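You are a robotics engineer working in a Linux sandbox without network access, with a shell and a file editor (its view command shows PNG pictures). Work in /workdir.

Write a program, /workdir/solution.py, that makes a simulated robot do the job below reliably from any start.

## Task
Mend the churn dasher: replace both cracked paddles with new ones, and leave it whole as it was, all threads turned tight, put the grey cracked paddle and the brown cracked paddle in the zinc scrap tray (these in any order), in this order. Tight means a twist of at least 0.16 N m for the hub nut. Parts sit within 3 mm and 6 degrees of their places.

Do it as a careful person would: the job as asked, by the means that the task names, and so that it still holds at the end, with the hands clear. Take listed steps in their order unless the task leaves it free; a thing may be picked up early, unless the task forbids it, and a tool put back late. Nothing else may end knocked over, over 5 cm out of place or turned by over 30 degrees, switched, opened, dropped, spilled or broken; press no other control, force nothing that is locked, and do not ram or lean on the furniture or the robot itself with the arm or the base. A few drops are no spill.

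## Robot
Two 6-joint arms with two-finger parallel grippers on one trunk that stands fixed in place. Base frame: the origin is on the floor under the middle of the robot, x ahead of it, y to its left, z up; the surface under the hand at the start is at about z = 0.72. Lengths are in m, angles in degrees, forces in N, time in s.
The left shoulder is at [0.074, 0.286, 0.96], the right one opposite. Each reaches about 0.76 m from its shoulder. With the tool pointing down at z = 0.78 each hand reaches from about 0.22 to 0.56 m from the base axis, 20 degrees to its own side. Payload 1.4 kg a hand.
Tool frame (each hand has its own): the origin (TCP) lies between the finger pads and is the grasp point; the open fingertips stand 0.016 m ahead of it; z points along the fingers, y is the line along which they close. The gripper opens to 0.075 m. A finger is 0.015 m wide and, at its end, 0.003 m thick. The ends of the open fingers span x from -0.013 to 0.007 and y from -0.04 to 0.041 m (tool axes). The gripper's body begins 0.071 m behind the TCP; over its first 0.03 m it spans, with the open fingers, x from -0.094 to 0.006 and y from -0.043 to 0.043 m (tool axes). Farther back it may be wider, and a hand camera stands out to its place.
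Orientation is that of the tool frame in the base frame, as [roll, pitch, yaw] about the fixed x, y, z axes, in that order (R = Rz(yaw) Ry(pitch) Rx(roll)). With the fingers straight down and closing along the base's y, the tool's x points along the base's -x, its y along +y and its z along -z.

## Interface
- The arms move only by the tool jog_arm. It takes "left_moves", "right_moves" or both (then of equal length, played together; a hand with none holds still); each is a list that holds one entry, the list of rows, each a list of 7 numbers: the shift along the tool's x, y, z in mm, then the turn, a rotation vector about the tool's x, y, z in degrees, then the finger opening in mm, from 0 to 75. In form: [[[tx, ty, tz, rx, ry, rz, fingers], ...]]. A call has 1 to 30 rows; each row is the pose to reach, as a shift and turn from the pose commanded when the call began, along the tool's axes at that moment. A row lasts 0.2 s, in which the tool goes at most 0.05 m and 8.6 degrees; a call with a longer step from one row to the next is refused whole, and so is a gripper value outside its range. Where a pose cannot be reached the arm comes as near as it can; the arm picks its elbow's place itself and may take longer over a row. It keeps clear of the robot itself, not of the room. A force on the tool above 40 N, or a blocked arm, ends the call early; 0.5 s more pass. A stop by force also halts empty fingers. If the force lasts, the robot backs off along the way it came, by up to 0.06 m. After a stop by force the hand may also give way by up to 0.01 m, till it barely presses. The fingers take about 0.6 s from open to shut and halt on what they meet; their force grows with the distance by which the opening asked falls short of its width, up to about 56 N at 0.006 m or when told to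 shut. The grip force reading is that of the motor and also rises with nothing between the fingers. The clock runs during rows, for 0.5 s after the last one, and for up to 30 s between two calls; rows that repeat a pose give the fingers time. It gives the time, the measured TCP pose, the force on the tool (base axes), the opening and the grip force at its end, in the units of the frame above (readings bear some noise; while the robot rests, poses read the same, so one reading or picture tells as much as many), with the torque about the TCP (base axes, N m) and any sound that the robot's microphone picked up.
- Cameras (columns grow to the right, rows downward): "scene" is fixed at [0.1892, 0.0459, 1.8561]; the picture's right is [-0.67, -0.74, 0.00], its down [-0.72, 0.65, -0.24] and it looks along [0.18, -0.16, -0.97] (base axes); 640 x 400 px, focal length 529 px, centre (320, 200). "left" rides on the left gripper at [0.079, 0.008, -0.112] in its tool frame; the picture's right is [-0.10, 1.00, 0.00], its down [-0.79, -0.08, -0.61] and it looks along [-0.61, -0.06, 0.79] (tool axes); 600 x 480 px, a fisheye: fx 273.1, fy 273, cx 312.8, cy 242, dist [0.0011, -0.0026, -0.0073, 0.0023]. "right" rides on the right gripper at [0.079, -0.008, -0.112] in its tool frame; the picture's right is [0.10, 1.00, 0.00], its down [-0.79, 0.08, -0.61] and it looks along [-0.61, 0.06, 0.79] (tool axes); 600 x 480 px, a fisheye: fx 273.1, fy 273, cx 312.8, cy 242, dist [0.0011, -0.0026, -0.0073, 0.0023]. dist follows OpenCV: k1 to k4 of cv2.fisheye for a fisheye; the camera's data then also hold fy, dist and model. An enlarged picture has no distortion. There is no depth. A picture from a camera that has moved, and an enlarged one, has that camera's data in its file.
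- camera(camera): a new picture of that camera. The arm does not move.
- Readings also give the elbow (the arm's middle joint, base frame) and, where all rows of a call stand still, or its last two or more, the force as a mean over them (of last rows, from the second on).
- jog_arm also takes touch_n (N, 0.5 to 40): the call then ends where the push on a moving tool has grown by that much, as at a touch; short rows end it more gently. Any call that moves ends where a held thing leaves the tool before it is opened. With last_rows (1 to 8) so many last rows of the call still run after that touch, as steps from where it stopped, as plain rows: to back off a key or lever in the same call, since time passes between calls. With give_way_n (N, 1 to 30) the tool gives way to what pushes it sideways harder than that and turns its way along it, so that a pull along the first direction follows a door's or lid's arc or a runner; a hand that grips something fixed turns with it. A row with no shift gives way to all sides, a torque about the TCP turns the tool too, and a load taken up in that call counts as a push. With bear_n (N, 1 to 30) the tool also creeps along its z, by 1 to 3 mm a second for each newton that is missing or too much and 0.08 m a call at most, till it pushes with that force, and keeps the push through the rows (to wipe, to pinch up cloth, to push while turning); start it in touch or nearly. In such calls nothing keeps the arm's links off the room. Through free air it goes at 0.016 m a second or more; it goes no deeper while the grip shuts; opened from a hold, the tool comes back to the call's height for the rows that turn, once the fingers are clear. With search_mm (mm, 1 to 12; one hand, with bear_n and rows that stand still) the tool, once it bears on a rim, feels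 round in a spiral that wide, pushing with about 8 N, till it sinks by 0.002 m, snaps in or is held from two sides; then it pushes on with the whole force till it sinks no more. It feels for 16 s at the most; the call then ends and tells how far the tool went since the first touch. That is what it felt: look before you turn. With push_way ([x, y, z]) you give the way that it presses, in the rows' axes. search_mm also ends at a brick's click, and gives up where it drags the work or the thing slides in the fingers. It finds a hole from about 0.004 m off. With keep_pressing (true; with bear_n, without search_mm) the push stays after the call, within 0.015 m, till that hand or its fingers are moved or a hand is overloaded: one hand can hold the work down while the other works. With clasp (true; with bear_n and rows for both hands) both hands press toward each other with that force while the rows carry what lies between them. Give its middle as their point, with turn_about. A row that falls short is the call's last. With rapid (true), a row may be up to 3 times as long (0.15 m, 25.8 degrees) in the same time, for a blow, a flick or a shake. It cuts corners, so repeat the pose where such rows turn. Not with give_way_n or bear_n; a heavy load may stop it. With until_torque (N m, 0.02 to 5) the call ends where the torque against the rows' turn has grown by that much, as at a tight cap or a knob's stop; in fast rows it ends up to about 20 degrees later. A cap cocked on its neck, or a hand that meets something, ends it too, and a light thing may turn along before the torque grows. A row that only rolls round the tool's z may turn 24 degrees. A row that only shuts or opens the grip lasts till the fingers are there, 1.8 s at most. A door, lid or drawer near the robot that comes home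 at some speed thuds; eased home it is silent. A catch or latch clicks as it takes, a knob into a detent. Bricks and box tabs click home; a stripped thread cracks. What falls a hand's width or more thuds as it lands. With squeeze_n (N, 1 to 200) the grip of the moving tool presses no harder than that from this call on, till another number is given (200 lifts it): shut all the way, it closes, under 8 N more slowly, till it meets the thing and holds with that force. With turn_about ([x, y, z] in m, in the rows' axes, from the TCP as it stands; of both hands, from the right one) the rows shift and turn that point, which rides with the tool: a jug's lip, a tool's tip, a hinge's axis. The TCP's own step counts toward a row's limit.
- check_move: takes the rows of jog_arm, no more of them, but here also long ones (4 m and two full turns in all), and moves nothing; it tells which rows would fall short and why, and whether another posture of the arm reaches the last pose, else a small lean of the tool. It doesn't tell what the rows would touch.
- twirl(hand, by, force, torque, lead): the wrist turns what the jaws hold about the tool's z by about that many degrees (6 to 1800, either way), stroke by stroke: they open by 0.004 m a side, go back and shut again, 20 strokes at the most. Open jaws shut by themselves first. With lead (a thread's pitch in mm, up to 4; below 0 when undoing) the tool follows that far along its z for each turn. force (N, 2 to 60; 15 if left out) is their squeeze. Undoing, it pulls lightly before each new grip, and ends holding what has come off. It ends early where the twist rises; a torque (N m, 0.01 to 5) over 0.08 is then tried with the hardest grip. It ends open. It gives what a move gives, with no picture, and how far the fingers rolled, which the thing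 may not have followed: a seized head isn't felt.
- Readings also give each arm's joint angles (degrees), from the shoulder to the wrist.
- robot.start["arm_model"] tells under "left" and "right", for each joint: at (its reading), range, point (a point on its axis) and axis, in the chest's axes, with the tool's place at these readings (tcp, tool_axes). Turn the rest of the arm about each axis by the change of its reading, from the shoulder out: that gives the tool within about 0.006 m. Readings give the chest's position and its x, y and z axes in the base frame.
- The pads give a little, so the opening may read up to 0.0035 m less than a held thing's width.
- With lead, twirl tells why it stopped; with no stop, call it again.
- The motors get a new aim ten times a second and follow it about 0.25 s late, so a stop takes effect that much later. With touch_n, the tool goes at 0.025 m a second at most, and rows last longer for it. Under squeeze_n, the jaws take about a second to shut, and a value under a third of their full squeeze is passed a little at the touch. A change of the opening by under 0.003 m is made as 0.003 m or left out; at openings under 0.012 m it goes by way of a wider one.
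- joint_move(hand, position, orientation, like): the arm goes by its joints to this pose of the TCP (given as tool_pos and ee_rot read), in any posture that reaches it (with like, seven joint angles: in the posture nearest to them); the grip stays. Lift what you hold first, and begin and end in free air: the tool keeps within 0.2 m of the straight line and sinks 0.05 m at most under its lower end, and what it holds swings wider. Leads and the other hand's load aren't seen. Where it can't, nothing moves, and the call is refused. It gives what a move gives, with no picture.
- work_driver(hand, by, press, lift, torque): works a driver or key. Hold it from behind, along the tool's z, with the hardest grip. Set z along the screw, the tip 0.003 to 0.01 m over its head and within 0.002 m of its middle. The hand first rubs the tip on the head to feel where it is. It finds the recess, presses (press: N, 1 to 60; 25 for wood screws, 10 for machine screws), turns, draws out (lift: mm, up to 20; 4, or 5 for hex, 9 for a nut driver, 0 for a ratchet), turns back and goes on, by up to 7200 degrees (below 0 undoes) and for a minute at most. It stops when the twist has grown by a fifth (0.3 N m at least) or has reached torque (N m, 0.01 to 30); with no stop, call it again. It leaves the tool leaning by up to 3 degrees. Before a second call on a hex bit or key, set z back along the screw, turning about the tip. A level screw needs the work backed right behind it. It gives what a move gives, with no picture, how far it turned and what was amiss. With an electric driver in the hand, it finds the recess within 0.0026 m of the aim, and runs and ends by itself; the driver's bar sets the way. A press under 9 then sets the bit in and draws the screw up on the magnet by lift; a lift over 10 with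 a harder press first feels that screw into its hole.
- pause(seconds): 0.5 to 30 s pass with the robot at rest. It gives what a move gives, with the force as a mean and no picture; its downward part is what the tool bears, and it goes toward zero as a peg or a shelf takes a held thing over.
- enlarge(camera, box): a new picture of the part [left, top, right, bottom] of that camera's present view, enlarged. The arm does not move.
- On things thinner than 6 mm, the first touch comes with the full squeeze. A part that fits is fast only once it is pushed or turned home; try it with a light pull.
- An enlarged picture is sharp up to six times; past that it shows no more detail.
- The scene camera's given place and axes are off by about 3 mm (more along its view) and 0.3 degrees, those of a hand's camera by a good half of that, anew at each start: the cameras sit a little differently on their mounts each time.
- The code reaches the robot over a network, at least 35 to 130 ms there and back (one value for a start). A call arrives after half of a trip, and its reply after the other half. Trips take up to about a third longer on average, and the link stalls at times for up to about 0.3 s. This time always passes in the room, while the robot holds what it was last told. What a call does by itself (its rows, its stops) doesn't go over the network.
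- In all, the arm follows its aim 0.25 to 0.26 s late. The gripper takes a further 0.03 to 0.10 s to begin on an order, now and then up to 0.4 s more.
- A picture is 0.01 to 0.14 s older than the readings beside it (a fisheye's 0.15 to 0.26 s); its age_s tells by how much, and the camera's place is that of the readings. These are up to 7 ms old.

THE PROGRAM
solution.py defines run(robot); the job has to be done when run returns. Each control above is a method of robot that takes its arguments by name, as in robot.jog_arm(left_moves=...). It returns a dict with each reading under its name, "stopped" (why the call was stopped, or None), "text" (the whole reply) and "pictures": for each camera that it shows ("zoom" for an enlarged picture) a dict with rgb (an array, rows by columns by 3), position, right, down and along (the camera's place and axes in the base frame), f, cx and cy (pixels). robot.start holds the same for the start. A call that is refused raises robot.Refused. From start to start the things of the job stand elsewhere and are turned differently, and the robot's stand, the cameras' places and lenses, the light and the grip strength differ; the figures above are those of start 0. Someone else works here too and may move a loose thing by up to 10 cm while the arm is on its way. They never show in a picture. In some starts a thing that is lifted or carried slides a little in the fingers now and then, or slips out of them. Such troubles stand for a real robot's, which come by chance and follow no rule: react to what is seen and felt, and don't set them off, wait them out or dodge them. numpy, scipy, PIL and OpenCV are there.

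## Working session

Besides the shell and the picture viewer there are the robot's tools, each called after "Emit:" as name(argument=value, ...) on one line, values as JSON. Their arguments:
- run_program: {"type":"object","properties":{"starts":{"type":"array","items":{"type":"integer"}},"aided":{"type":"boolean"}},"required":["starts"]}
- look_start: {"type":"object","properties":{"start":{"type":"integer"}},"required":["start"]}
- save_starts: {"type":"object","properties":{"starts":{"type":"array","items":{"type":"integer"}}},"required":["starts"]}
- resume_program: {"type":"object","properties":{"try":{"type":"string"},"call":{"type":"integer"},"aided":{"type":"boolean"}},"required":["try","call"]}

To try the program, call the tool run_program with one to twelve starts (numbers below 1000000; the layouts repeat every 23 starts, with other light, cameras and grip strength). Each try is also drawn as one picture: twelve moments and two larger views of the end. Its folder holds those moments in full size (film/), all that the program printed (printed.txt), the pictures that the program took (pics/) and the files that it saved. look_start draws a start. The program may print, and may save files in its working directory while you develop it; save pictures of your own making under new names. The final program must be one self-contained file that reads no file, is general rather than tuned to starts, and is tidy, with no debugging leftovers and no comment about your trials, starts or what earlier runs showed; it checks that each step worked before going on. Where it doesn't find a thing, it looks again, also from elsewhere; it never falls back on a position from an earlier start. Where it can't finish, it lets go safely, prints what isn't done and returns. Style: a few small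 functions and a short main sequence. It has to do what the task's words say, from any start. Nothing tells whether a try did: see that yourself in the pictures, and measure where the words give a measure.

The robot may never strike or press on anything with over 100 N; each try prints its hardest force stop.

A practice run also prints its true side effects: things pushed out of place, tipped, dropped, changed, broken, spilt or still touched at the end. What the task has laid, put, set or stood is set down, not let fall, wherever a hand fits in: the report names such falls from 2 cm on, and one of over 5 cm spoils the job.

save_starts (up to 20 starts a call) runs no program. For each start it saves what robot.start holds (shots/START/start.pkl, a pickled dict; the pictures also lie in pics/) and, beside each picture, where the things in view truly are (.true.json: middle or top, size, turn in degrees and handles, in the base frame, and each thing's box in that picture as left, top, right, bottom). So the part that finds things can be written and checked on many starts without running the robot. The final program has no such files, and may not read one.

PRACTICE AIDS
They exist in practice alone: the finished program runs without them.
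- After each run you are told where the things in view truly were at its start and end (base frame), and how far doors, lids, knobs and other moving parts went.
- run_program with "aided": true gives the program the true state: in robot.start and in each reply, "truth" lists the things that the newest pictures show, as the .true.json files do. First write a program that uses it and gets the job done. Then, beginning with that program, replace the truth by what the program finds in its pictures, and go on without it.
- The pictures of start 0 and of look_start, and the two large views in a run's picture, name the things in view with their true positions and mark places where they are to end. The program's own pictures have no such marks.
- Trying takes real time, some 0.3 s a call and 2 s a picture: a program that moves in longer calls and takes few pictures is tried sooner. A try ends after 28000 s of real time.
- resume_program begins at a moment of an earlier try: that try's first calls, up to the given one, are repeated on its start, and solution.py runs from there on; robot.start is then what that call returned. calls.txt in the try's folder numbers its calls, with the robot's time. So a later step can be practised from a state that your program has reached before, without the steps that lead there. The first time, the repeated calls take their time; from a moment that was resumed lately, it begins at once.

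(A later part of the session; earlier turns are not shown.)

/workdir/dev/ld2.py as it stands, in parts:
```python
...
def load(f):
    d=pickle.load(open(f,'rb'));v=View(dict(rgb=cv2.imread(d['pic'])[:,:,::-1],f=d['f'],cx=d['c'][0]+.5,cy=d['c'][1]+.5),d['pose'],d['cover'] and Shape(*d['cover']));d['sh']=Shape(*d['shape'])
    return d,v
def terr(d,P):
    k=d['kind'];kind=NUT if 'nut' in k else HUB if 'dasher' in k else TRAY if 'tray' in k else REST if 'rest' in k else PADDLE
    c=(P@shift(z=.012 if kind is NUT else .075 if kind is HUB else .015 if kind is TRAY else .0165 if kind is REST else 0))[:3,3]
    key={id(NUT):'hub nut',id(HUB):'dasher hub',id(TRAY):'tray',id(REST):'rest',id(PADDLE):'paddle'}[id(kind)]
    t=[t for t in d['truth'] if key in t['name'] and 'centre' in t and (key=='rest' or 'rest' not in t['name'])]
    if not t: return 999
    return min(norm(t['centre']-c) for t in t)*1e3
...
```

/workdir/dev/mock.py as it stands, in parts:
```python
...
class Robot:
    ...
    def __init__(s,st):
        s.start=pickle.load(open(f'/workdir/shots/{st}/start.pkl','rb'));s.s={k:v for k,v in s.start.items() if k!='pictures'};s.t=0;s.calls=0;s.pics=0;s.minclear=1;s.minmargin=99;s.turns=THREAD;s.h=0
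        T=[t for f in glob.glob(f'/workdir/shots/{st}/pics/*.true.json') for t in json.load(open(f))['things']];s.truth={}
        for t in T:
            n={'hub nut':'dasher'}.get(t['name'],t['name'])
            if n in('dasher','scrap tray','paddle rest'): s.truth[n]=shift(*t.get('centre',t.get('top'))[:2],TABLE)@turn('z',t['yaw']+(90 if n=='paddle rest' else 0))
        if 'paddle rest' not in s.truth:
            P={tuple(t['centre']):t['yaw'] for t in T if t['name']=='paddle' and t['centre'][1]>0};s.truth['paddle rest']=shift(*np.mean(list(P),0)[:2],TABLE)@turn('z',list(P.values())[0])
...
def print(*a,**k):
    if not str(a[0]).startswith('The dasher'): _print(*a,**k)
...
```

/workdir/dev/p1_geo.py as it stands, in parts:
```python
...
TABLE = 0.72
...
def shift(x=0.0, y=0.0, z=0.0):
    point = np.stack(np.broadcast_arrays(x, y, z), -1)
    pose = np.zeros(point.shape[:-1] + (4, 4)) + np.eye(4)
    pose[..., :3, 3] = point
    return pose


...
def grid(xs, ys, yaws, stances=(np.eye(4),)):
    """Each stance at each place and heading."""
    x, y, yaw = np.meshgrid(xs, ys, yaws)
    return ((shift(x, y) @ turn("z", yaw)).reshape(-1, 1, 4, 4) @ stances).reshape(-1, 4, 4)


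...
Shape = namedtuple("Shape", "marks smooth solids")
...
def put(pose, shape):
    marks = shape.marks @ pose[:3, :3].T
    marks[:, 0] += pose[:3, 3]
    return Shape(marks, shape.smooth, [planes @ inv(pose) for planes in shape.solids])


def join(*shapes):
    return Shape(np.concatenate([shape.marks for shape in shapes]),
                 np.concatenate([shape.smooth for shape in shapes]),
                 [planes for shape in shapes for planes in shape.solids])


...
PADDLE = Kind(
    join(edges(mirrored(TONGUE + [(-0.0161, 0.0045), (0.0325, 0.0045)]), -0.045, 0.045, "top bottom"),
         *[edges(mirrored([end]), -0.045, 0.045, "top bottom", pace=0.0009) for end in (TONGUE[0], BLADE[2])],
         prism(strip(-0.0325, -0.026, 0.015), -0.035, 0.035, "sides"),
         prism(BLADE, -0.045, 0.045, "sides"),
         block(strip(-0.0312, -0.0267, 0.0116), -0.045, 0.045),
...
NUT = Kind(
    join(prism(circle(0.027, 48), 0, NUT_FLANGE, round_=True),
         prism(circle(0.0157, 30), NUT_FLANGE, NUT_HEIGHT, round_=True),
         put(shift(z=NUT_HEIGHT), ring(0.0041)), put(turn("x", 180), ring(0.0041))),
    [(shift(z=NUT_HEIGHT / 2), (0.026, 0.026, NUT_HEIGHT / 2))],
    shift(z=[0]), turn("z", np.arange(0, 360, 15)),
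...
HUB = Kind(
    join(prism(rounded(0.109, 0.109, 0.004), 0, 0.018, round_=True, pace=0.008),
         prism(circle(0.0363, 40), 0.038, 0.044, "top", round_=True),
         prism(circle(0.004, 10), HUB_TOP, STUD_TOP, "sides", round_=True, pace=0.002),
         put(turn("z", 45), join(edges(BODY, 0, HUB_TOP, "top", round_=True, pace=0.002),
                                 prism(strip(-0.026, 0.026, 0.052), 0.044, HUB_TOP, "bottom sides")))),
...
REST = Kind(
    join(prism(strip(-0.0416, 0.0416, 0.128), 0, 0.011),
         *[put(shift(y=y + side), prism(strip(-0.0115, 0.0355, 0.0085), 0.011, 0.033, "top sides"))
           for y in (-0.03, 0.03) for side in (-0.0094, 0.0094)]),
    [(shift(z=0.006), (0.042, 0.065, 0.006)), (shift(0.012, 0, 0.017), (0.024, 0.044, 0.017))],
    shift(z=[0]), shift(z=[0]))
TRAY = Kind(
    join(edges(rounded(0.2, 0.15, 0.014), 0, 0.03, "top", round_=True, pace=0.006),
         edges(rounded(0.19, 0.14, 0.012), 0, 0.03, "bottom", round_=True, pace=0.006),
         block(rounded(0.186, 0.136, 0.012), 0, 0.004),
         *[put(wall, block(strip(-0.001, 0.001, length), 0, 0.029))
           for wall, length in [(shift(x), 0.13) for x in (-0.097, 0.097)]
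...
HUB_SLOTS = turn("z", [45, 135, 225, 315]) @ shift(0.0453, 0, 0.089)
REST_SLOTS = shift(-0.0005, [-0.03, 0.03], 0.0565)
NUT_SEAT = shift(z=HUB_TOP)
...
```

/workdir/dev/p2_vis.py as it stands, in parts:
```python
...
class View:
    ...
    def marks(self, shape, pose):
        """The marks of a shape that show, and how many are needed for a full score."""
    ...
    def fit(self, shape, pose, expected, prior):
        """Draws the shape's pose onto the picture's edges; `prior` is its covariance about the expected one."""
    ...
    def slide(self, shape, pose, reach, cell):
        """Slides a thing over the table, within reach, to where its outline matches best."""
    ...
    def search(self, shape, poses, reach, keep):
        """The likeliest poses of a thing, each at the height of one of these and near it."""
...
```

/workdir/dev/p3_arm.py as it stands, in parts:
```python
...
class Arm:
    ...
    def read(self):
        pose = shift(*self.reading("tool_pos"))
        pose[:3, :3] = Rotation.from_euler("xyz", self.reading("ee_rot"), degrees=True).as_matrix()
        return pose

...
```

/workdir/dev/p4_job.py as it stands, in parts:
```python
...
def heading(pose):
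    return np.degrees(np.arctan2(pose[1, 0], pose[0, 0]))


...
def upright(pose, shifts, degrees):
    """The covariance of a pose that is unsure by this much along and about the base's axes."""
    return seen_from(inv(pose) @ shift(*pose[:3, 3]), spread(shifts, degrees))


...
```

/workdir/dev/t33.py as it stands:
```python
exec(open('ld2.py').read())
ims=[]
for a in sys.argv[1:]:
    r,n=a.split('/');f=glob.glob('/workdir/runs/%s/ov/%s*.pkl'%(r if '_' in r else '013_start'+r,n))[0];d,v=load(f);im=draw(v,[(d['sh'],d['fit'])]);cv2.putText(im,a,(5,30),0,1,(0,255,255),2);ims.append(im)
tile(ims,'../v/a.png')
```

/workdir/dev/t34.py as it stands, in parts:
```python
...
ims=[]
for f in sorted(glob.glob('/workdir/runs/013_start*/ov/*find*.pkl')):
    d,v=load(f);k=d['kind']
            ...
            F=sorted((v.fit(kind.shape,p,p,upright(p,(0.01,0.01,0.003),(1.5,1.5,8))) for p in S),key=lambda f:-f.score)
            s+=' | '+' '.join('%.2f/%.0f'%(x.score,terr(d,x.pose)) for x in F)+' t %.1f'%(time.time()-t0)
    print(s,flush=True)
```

```bash
cd /workdir/dev; python3 t33.py 20/140 20/143 5/113 16/393 11/016 3/007; grep -E "paddle rest" ../runs/013_start{3,11,20}/log.txt | cut -c1-420 | head -20
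```

```text
../runs/013_start3/log.txt:  FIND paddle rest  #7 [0.27 0.24 0.19] n911 d(-38.3 -170.7 0.2|-1.4 -0.2 91.1) #8 [0.17 0.16 0.14] n806 d(-3.0 1.0 -1.7|-0.5 1.3 179.4) #9 [0.18 0.17 0.16] n729 d(-2.0 -4.7 -1.4|0.2 2.0 0.5) #10 [0.13 0.1  0.07] n824 d(-44.2 30.4 -1.6|0.5 1.7 -85.6) #13 [0.57 0.56 0.48] n274 d(-2.4 -2.2 0.6|-0.6 -0.8 -3.9) #14 [0.44 0.38 0.25] n277 d(-6.6 -8.8 10.2|0.3 1.0 -0.1)  TRUE-EST [-12. -15.   1.] 
../runs/013_start3/log.txt:  LOOK paddle rest  #115 [0.68 0.22 0.18] n794 d(-9.6 -15.8 -4.4|-0.5 0.2 0.9)  TRUE-EST [-2. -1.  1.] yaw -113.0/-22 tilt 0/0 cpu 1.8 off [-0.   0.8 -0.1  0.2 -0.7 -1.1] mount (0.0 1.0 -0.8|-0.0 -0.0 -0.0)
../runs/013_start3/log.txt:  LOOK paddle rest  #118 [0.65 0.34] n794 d(-0.7 2.7 1.1|0.5 -0.3 -0.1)  TRUE-EST [-0. -1.  0.] yaw -113.0/-22 tilt 0/0 cpu 2.0 off [ 0.   0.8 -0.1  0.2 -0.3 -0.9] mount (-1.0 0.8 -1.0|0.2 -0.1 0.0)
../runs/013_start3/log.txt:  LOOK paddle rest  #121 [0.65 0.36 0.34] n714 d(-0.0 -0.2 -0.9|-0.0 0.2 0.1)  TRUE-EST [-1. -1.  1.] yaw -113.0/-22 tilt 0/0 cpu 1.9 off [ 0.   0.8 -0.1 -0.  -0.3 -1. ] mount (-1.0 0.9 -1.1|0.2 -0.0 0.0)
../runs/013_start3/log.txt:  LOOK paddle rest  #169 [0.7  0.35] n502 d(-0.0 -2.3 0.2|0.2 -0.0 -0.4)  TRUE-EST [-0.  2.  0.] yaw -113.0/-23 tilt 0/0 cpu 1.7 off [ 0.   0.9 -0.2 -0.2 -0.2 -0.9] mount (-0.8 0.9 -1.5|0.1 -0.1 0.0)
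../runs/013_start11/log.txt:  FIND paddle rest  #7 [0.23 0.2  0.18] n824 d(65.2 40.9 -0.8|2.7 1.6 -178.5) #8 [0.19 0.18 0.17] n735 d(-31.9 57.2 0.1|-2.1 -1.6 168.4) #9 [0.21 0.16 0.15] n737 d(-30.8 -33.5 -0.1|-2.1 -0.7 -178.7) #10 [0.19 0.18 0.16] n734 d(-28.7 -13.5 -0.3|0.2 -1.0 3.4) #13 [0.45 0.43 0.41] n518 d(2.1 4.6 -3.4|-0.8 0.2 0.1) #14 [0.41 0.35 0.23] n521 d(3.3 6.5 -8.4|-1.3 2.3 -1.6) #15 [0.39 0.35 0.22] n5
../runs/013_start11/log.txt:  LOOK paddle rest  #135 [0.64 0.36 0.22] n674 d(-21.4 24.6 -1.1|-1.5 4.3 7.6)  TRUE-EST [ 2. -3.  0.] yaw -59.0/33 tilt 0/0 cpu 1.1 off [-0.3  1.  -0.  -3.2 -1.4  3.2] mount (-0.1 -0.6 0.4|0.0 0.0 0.1)
../runs/013_start11/log.txt:  LOOK paddle rest  #138 [0.64] n775 d(0.9 -4.4 -0.0|-0.3 -0.4 0.0)  TRUE-EST [-0. -0.  0.] yaw -59.0/32 tilt 0/0 cpu 0.9 off [-0.3  1.1 -0.  -3.  -1.4  3.5] mount (-0.1 0.7 2.0|-0.1 0.1 0.1)
../runs/013_start11/log.txt:  LOOK paddle rest  #141 [0.63 0.62 0.51] n733 d(-1.5 -0.7 -0.8|0.0 0.1 -0.1)  TRUE-EST [1. 1. 1.] yaw -59.0/31 tilt 0/0 cpu 1.1 off [-0.3  1.  -0.1 -2.7 -1.3  4.2] mount (-0.7 0.8 2.6|-0.1 -0.0 0.1)
../runs/013_start11/log.txt:  LOOK paddle rest  #188 [0.69 0.67 0.28] n498 d(-1.0 1.9 0.1|-0.0 0.0 -0.1)  TRUE-EST [1. 1. 1.] yaw -59.0/31 tilt 0/0 cpu 1.0 off [-0.3  1.1 -0.7 -2.2 -1.3  4.2] mount (-0.9 0.6 2.5|-0.2 -0.0 0.1)
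../runs/013_start20/log.txt:  FIND paddle rest  #7 [0.51 0.43 0.34] n859 d(293.6 301.6 0.5|1.9 0.6 167.6) #8 [0.62 0.61 0.36] n858 d(-0.3 1.7 -0.5|0.3 -1.0 -0.1)  TRUE-EST [3. 7. 1.] yaw -103.0/-12 tilt 0/0 cpu 14.9 [465.4 284.4 720.0|0.0 0.0 -12.5]
../runs/013_start20/log.txt:  LOOK paddle rest  #140 [0.33 0.32 0.25] n764 d(-5.1 3.8 -3.0|-2.9 0.6 -1.0)  TRUE-EST [8. 2. 4.] yaw -103.0/-13 tilt 0/3 cpu 2.6 off [0. 0. 0. 0. 0. 0.] mount (-0.0 -0.0 0.0|0.0 -0.0 0.0)
../runs/013_start20/log.txt:  LOOK paddle rest  #143 [0.53 0.29 0.28] n786 d(-3.7 5.4 -1.2|2.5 4.0 0.2)  TRUE-EST [-2. -4.  0.] yaw -103.0/-11 tilt 0/0 cpu 2.7 off [-0.1  0.8 -0.  -3.6 -1.  -2.2] mount (0.0 -0.2 0.1|-0.0 -0.0 -0.0)
../runs/013_start20/log.txt:  LOOK paddle rest  #146 [0.53 0.34 0.19] n728 d(-0.9 -2.4 -0.4|-0.3 0.4 0.0)  TRUE-EST [-1. -2.  1.] yaw -103.0/-12 tilt 0/0 cpu 2.5 off [-0.1  0.8  0.1 -4.  -0.9 -1.3] mount (-0.3 -1.0 -1.0|0.1 0.0 0.0)
../runs/013_start20/log.txt:  LOOK paddle rest  #192 [0.59 0.25] n521 d(-0.1 -0.4 0.6|-0.1 0.1 -0.1)  TRUE-EST [-0. -2.  0.] yaw -103.0/-12 tilt 0/0 cpu 1.7 off [-0.1  0.8  0.  -4.2 -0.9 -0.9] mount (-0.6 -1.1 -1.0|0.1 0.0 0.0)
```

View /workdir/v/a.png

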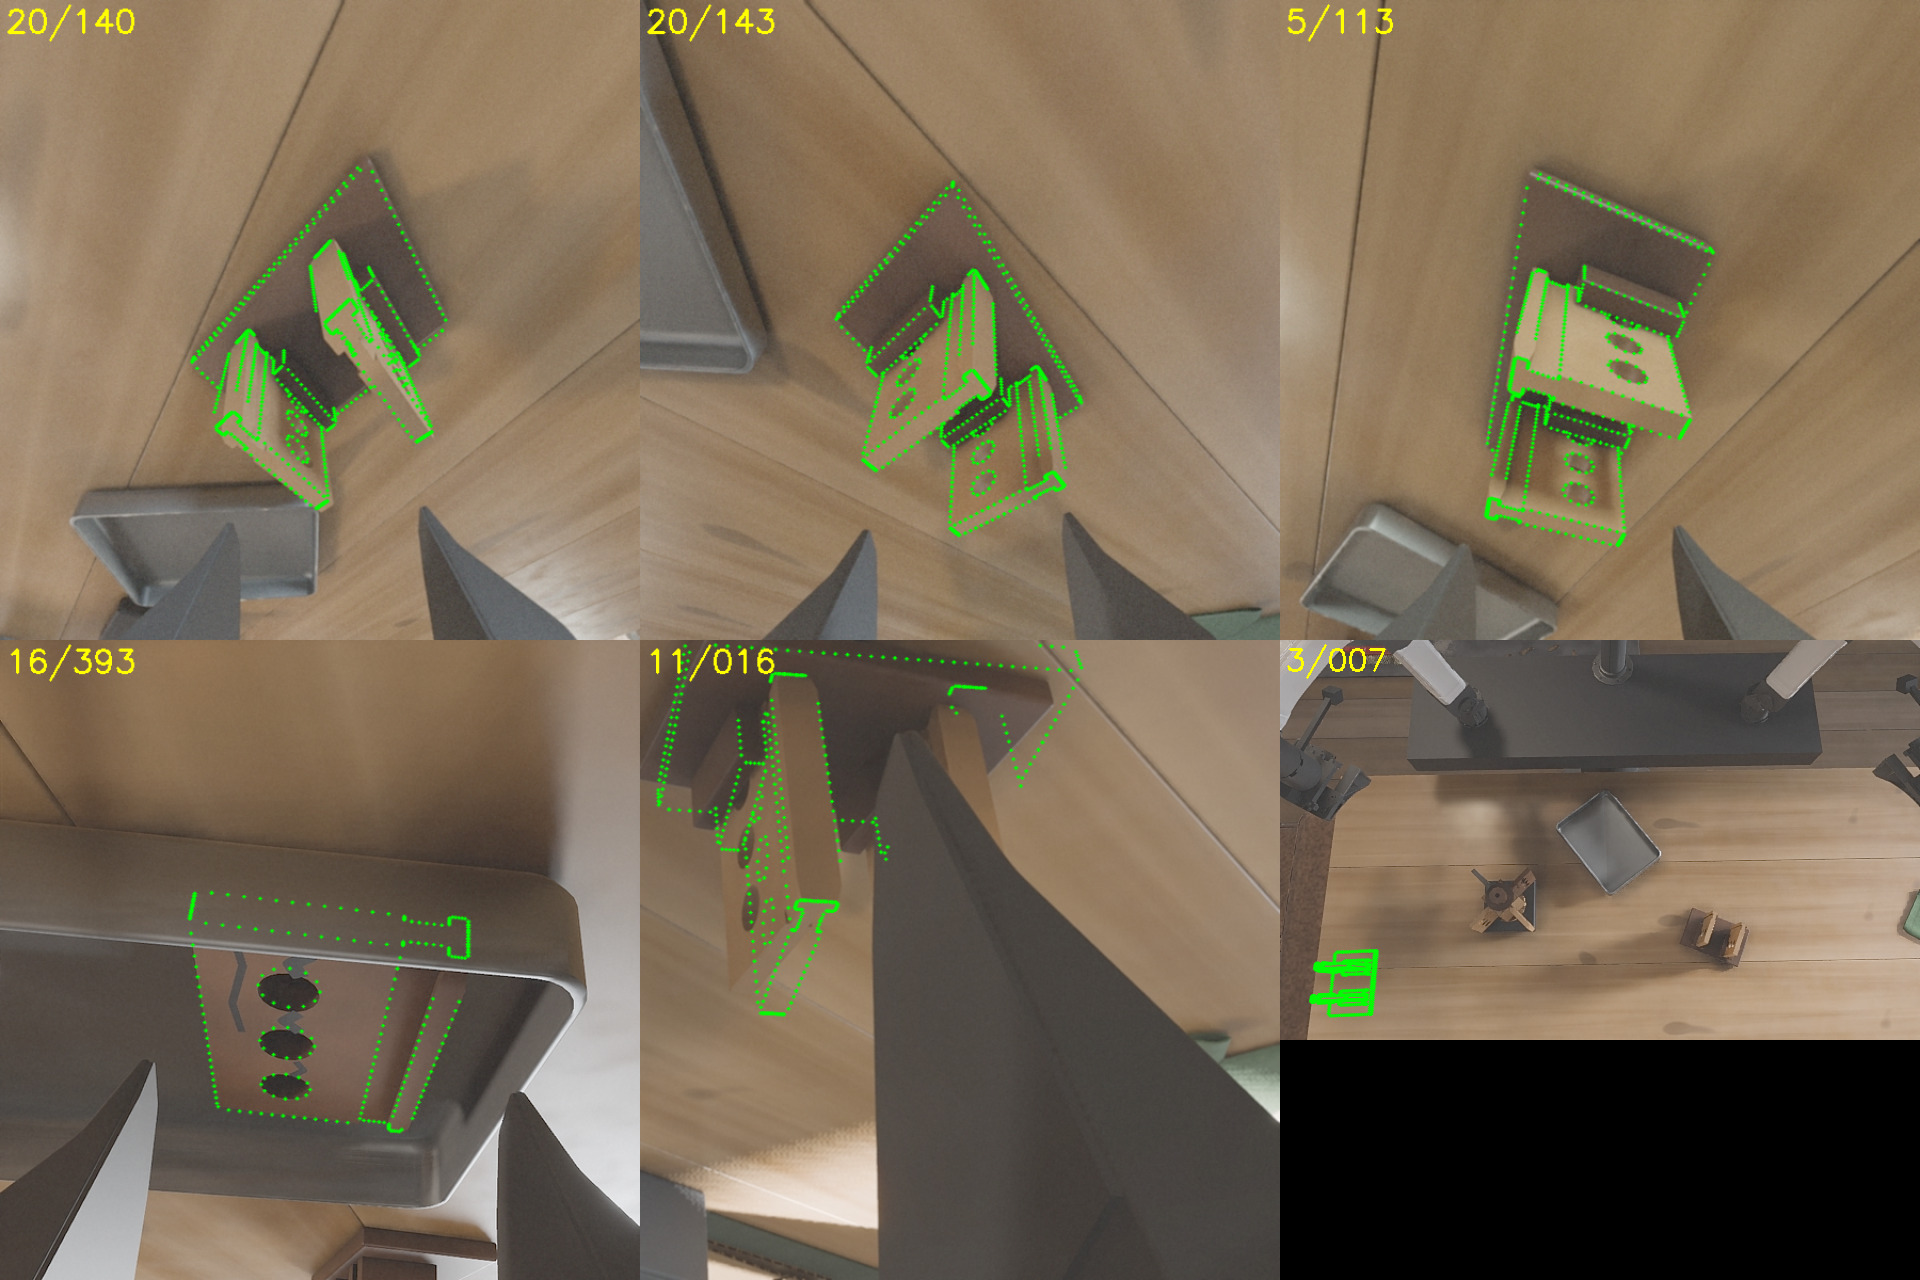

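```bash
cd /workdir/dev; cat > t35.py <<'EOF'
exec(open('ld2.py').read())
def full(kind):
    if kind is HUB: return join(HUB.shape,put(NUT_SEAT,NUT.shape),*[put(s,PADDLE.shape) for s in HUB_SLOTS])
    if kind is REST: return join(REST.shape,*[put(s,PADDLE.shape) for s in REST_SLOTS])
    return kind.shape
for D in sorted(glob.glob('/workdir/runs/013_start*'))[int(sys.argv[1])::2]:
    st=D.split('start')[1];T=[t for f in glob.glob(f'/workdir/shots/{st}/pics/*.true.json') for t in __import__('json').load(open(f))['things']]
    for name,kind in(('dasher',HUB),('scrap_tray',TRAY),('paddle_rest',REST)):
        fs=sorted(glob.glob(D+'/ov/0[0-2]?_find_%s.pkl'%name));d,v=load(fs[0]);d['truth']=T;v.wary=True;sh=full(kind);t0=time.time()
        half=180/sum(kind.twins[:,2,2]>0);yaws=np.arange(-half,half,10);xs,ys=np.arange(0.25,0.75,0.11),np.arange(-0.55,0.6,0.11)
        places=shift(z=TABLE)@grid(xs,ys,yaws,kind.stances);S=v.search(sh,places,.55*.11,8)
        F=sorted((v.fit(sh,p,p,upright(p,(0.01,0.01,0.003),(1.5,1.5,8))) for p in S),key=lambda f:-f.score)
        s='%s %s f %.0f | '%(st,name,v.focal)+' '.join('%.2f/%.0f'%(x.score,terr(d,x.pose)) for x in F[:6])+' t %.1f'%(time.time()-t0)
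        d,v=load(fs[1]);d['truth']=T;v.wary=True;f=v.fit(sh,d['fit'],d['fit'],upright(d['fit'],(0.01,0.01,0.003),(1.5,1.5,8)))
        print(s,'| close %.2f -> %.2f/%.0f'%(d['score'],f.score,terr(d,f.pose)),flush=True)
EOF
(OMP_NUM_THREADS=1 python3 t35.py 0 > o1.txt & OMP_NUM_THREADS=1 python3 t35.py 1 > o2.txt; wait); cat o1.txt o2.txt | sort -k2,2 -s
```

```text
0 dasher f 529 | 0.63/5 0.63/5 0.63/5 0.62/5 0.39/5 0.31/5 t 3.2 | close 0.65 -> 0.65/10
13 dasher f 614 | 0.68/4 0.67/4 0.67/4 0.67/4 0.40/4 0.32/3 t 2.1 | close 0.73 -> 0.77/10
16 dasher f 635 | 0.62/10 0.61/10 0.61/10 0.57/10 0.43/12 0.28/14 t 2.5 | close 0.66 -> 0.68/11
2 dasher f 462 | 0.58/2 0.57/2 0.45/3 0.40/2 0.36/4 0.35/1 t 2.2 | close 0.67 -> 0.68/3
22 dasher f 524 | 0.66/3 0.66/3 0.66/3 0.65/3 0.41/3 0.31/3 t 2.3 | close 0.73 -> 0.74/6
5 dasher f 500 | 0.56/999 0.56/999 0.53/999 0.40/999 0.34/999 0.32/999 t 2.1 | close 0.67 -> 0.68/999
11 dasher f 450 | 0.67/999 0.66/999 0.20/999 0.14/999 0.14/999 0.14/999 t 3.3 | close 0.74 -> 0.75/999
14 dasher f 473 | 0.63/999 0.63/999 0.62/999 0.61/999 0.23/999 0.21/999 t 3.0 | close 0.64 -> 0.66/999
17 dasher f 550 | 0.65/999 0.64/999 0.64/999 0.63/999 0.19/999 0.18/999 t 2.6 | close 0.68 -> 0.70/999
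20 dasher f 550 | 0.64/7 0.63/7 0.63/7 0.63/7 0.16/603 0.15/218 t 2.0 | close 0.64 -> 0.69/9
3 dasher f 507 | 0.64/2 0.63/3 0.63/2 0.62/3 0.13/650 0.13/233 t 2.5 | close 0.68 -> 0.71/12
7 dasher f 500 | 0.61/999 0.61/999 0.58/999 0.24/999 0.24/999 0.23/999 t 2.1 | close 0.70 -> 0.72/999
0 paddle_rest f 529 | 0.58/5 0.50/5 0.49/5 0.23/626 0.22/626 0.18/795 t 7.8 | close 0.61 -> 0.64/6
13 paddle_rest f 614 | 0.58/5 0.51/5 0.24/150 0.23/149 0.21/231 0.18/194 t 5.3 | close 0.66 -> 0.66/9
16 paddle_rest f 635 | 0.57/11 0.55/10 0.55/10 0.55/10 0.37/14 0.21/658 t 5.5 | close 0.60 -> 0.58/10
2 paddle_rest f 462 | 0.62/1 0.60/0 0.60/0 0.60/0 0.35/46 0.31/311 t 5.1 | close 0.61 -> 0.60/1
22 paddle_rest f 524 | 0.66/5 0.61/5 0.58/5 0.56/5 0.31/12 0.18/123 t 5.8 | close 0.69 -> 0.67/6
5 paddle_rest f 500 | 0.62/7 0.62/7 0.61/7 0.61/7 0.61/7 0.60/7 t 5.7 | close 0.61 -> 0.57/6
11 paddle_rest f 450 | 0.56/5 0.52/6 0.21/195 0.20/198 0.19/184 0.17/162 t 7.2 | close 0.19 -> 0.13/213
14 paddle_rest f 473 | 0.60/999 0.59/999 0.53/999 0.53/999 0.52/999 0.26/999 t 6.2 | close 0.66 -> 0.65/999
17 paddle_rest f 550 | 0.30/393 0.27/401 0.26/493 0.25/424 0.24/392 0.21/489 t 6.8 | close 0.27 -> 0.14/499
20 paddle_rest f 550 | 0.51/9 0.46/9 0.24/433 0.16/348 0.15/200 0.14/216 t 6.3 | close 0.62 -> 0.59/7
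3 paddle_rest f 507 | 0.55/2 0.22/100 0.19/100 0.19/586 0.16/513 0.14/159 t 5.9 | close 0.17 -> 0.09/770
7 paddle_rest f 500 | 0.62/2 0.61/2 0.58/2 0.58/2 0.57/2 0.33/8 t 4.9 | close 0.57 -> 0.63/12
0 scrap_tray f 529 | 0.65/4 0.64/5 0.64/4 0.49/525 0.48/602 0.40/614 t 2.5 | close 0.67 -> 0.69/5
13 scrap_tray f 614 | 0.76/5 0.75/5 0.75/6 0.41/507 0.40/508 0.39/487 t 1.9 | close 0.70 -> 0.65/6
16 scrap_tray f 635 | 0.71/12 0.52/546 0.48/506 0.40/529 0.39/619 0.37/556 t 2.2 | close 0.65 -> 0.66/11
2 scrap_tray f 462 | 0.63/3 0.63/3 0.61/3 0.51/11 0.50/574 0.43/309 t 2.3 | close 0.63 -> 0.67/4
22 scrap_tray f 524 | 0.70/3 0.68/3 0.55/543 0.54/691 0.48/524 0.48/556 t 2.0 | close 0.76 -> 0.73/3
5 scrap_tray f 500 | 0.63/999 0.63/999 0.62/999 0.41/999 0.40/999 0.35/999 t 1.7 | close 0.65 -> 0.65/999
11 scrap_tray f 450 | 0.60/999 0.57/999 0.57/999 0.44/999 0.36/999 0.31/999 t 2.3 | close 0.80 -> 0.79/999
14 scrap_tray f 473 | 0.60/999 0.58/999 0.57/999 0.57/999 0.56/999 0.55/999 t 2.3 | close 0.74 -> 0.73/999
17 scrap_tray f 550 | 0.67/999 0.62/999 0.53/999 0.41/999 0.39/999 0.35/999 t 2.1 | close 0.79 -> 0.80/999
20 scrap_tray f 550 | 0.61/8 0.61/8 0.60/8 0.38/10 0.36/267 0.35/301 t 1.8 | close 0.74 -> 0.73/8
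3 scrap_tray f 507 | 0.67/999 0.66/999 0.61/999 0.47/999 0.43/999 0.31/999 t 1.6 | close 0.68 -> 0.69/999
7 scrap_tray f 500 | 0.74/2 0.74/2 0.73/2 0.71/2 0.45/6 0.42/296 t 2.5 | close 0.62 -> 0.61/4
```

```bash
cd /workdir/dev; grep -E "FIND paddle rest" ../runs/013_start17/log.txt | cut -c1-900; python3 - <<'EOF'
exec(open('ld2.py').read())
d,v=load(sorted(glob.glob('/workdir/runs/013_start17/ov/0[0-2]?_find_paddle_rest.pkl'))[0])
cv2.imwrite('../v/a.png',cv2.resize(v.rgb[:,:,::-1],None,fx=2,fy=2,interpolation=cv2.INTER_CUBIC));print(v.size)
EOF
```

```text
  FIND paddle rest  #7 [0.37 0.36 0.35] n812 d(17.1 63.5 0.4|1.5 0.2 -179.9) #8 [0.27 0.25 0.21] n773 d(4.1 18.2 -1.8|-6.1 -1.3 -179.5) #9 [0.28 0.27 0.2 ] n787 d(4.5 -16.3 -2.4|-6.9 -1.5 -179.2) #10 [0.28 0.26 0.2 ] n724 d(-4.4 -6.1 -1.7|-0.6 1.2 -179.7) #13 [0.52 0.51 0.45] n618 d(191.1 286.3 -0.2|-0.9 -3.0 -41.3) #14 [0.62 0.46 0.33] n625 d(-1.7 -1.1 1.7|1.1 2.0 2.3)  TRUE-EST [-3.  2.  1.] yaw -109.0/-19 tilt 0/0 cpu 20.4 [549.6 153.8 720.0|0.0 0.0 -19.0]
[640 400]
```

View /workdir/v/a.png

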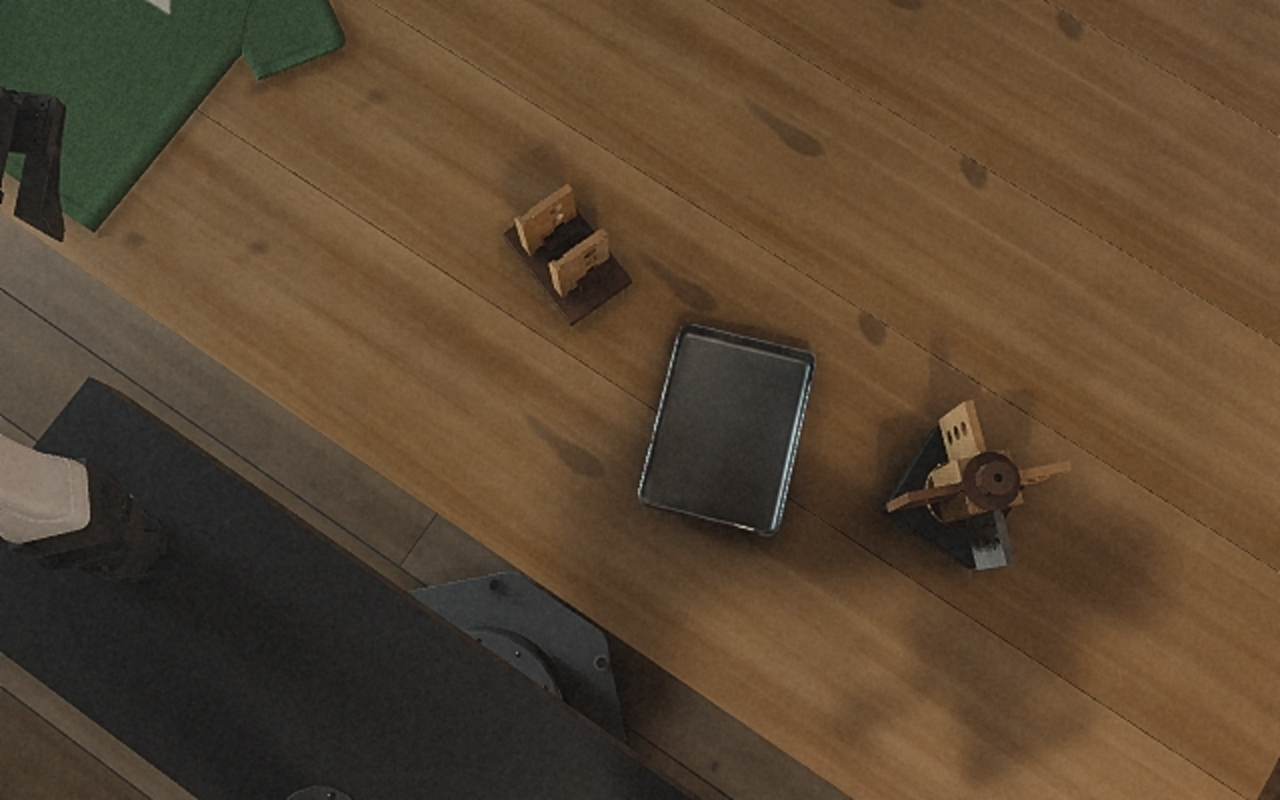

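```bash
cd /workdir/dev; cat > t36.py <<'EOF'
exec(open('ld2.py').read())
sh=join(REST.shape,*[put(s,PADDLE.shape) for s in REST_SLOTS])
d,v=load(sorted(glob.glob('/workdir/runs/013_start17/ov/0[0-2]?_find_paddle_rest.pkl'))[0]);v.wary=True
yaws=np.arange(-180,180,10);xs,ys=np.arange(0.25,0.75,0.11),np.arange(-0.55,0.6,0.11);places=shift(z=TABLE)@grid(xs,ys,yaws,REST.stances)
for step in (1,2,1+len(sh.marks)//400):
  s=Shape(sh.marks[::step],sh.smooth[::step],sh.solids);t0=time.time()
  F=sorted([v.slide(s,p,.06,2) for p in places],key=lambda e:-e[0])
  print(step,len(v.marks(s,F[0][1])[0]),time.time()-t0,[(round(float(a),3),(p[:2,3]*1e3).round(),round(heading(p))) for a,p in F[:6]])
  print([(k,round(float(a),3),(p[:2,3]*1e3).round(),round(heading(p))) for k,(a,p) in enumerate(F) if norm(p[:2,3]-(.547,.156))<.02][:4])
EOF
OMP_NUM_THREADS=1 python3 t36.py
```

```text
1 349 6.1896843910217285 [(0.148, array([544., 163.]), -20), (0.14, array([546., 165.]), -20), (0.14, array([548., 165.]), 160), (0.127, array([546., 165.]), 160), (0.11, array([543., 162.]), 170), (0.109, array([211., 490.]), 100)]
[(0, 0.148, array([544., 163.]), -20), (1, 0.14, array([546., 165.]), -20), (2, 0.14, array([548., 165.]), 160), (3, 0.127, array([546., 165.]), 160)]
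2 275 3.7279155254364014 [(0.138, array([548., 165.]), -20), (0.128, array([548., 165.]), 160), (0.116, array([211., 490.]), 100), (0.113, array([546., 165.]), -20), (0.113, array([543., 162.]), 160), (0.113, array([210., 483.]), 100)]
[(0, 0.138, array([548., 165.]), -20), (1, 0.128, array([548., 165.]), 160), (3, 0.113, array([546., 165.]), -20), (4, 0.113, array([543., 162.]), 160)]
4 173 2.287837266921997 [(0.124, array([548., 165.]), -20), (0.122, array([198., 362.]), -170), (0.121, array([206., 529.]), -180), (0.116, array([204., 501.]), 0), (0.115, array([187., 311.]), 0), (0.114, array([197., 340.]), 90)]
[(0, 0.124, array([548., 165.]), -20), (15, 0.107, array([543., 162.]), 160), (26, 0.103, array([548., 165.]), 160), (33, 0.099, array([543., 162.]), 170)]
```

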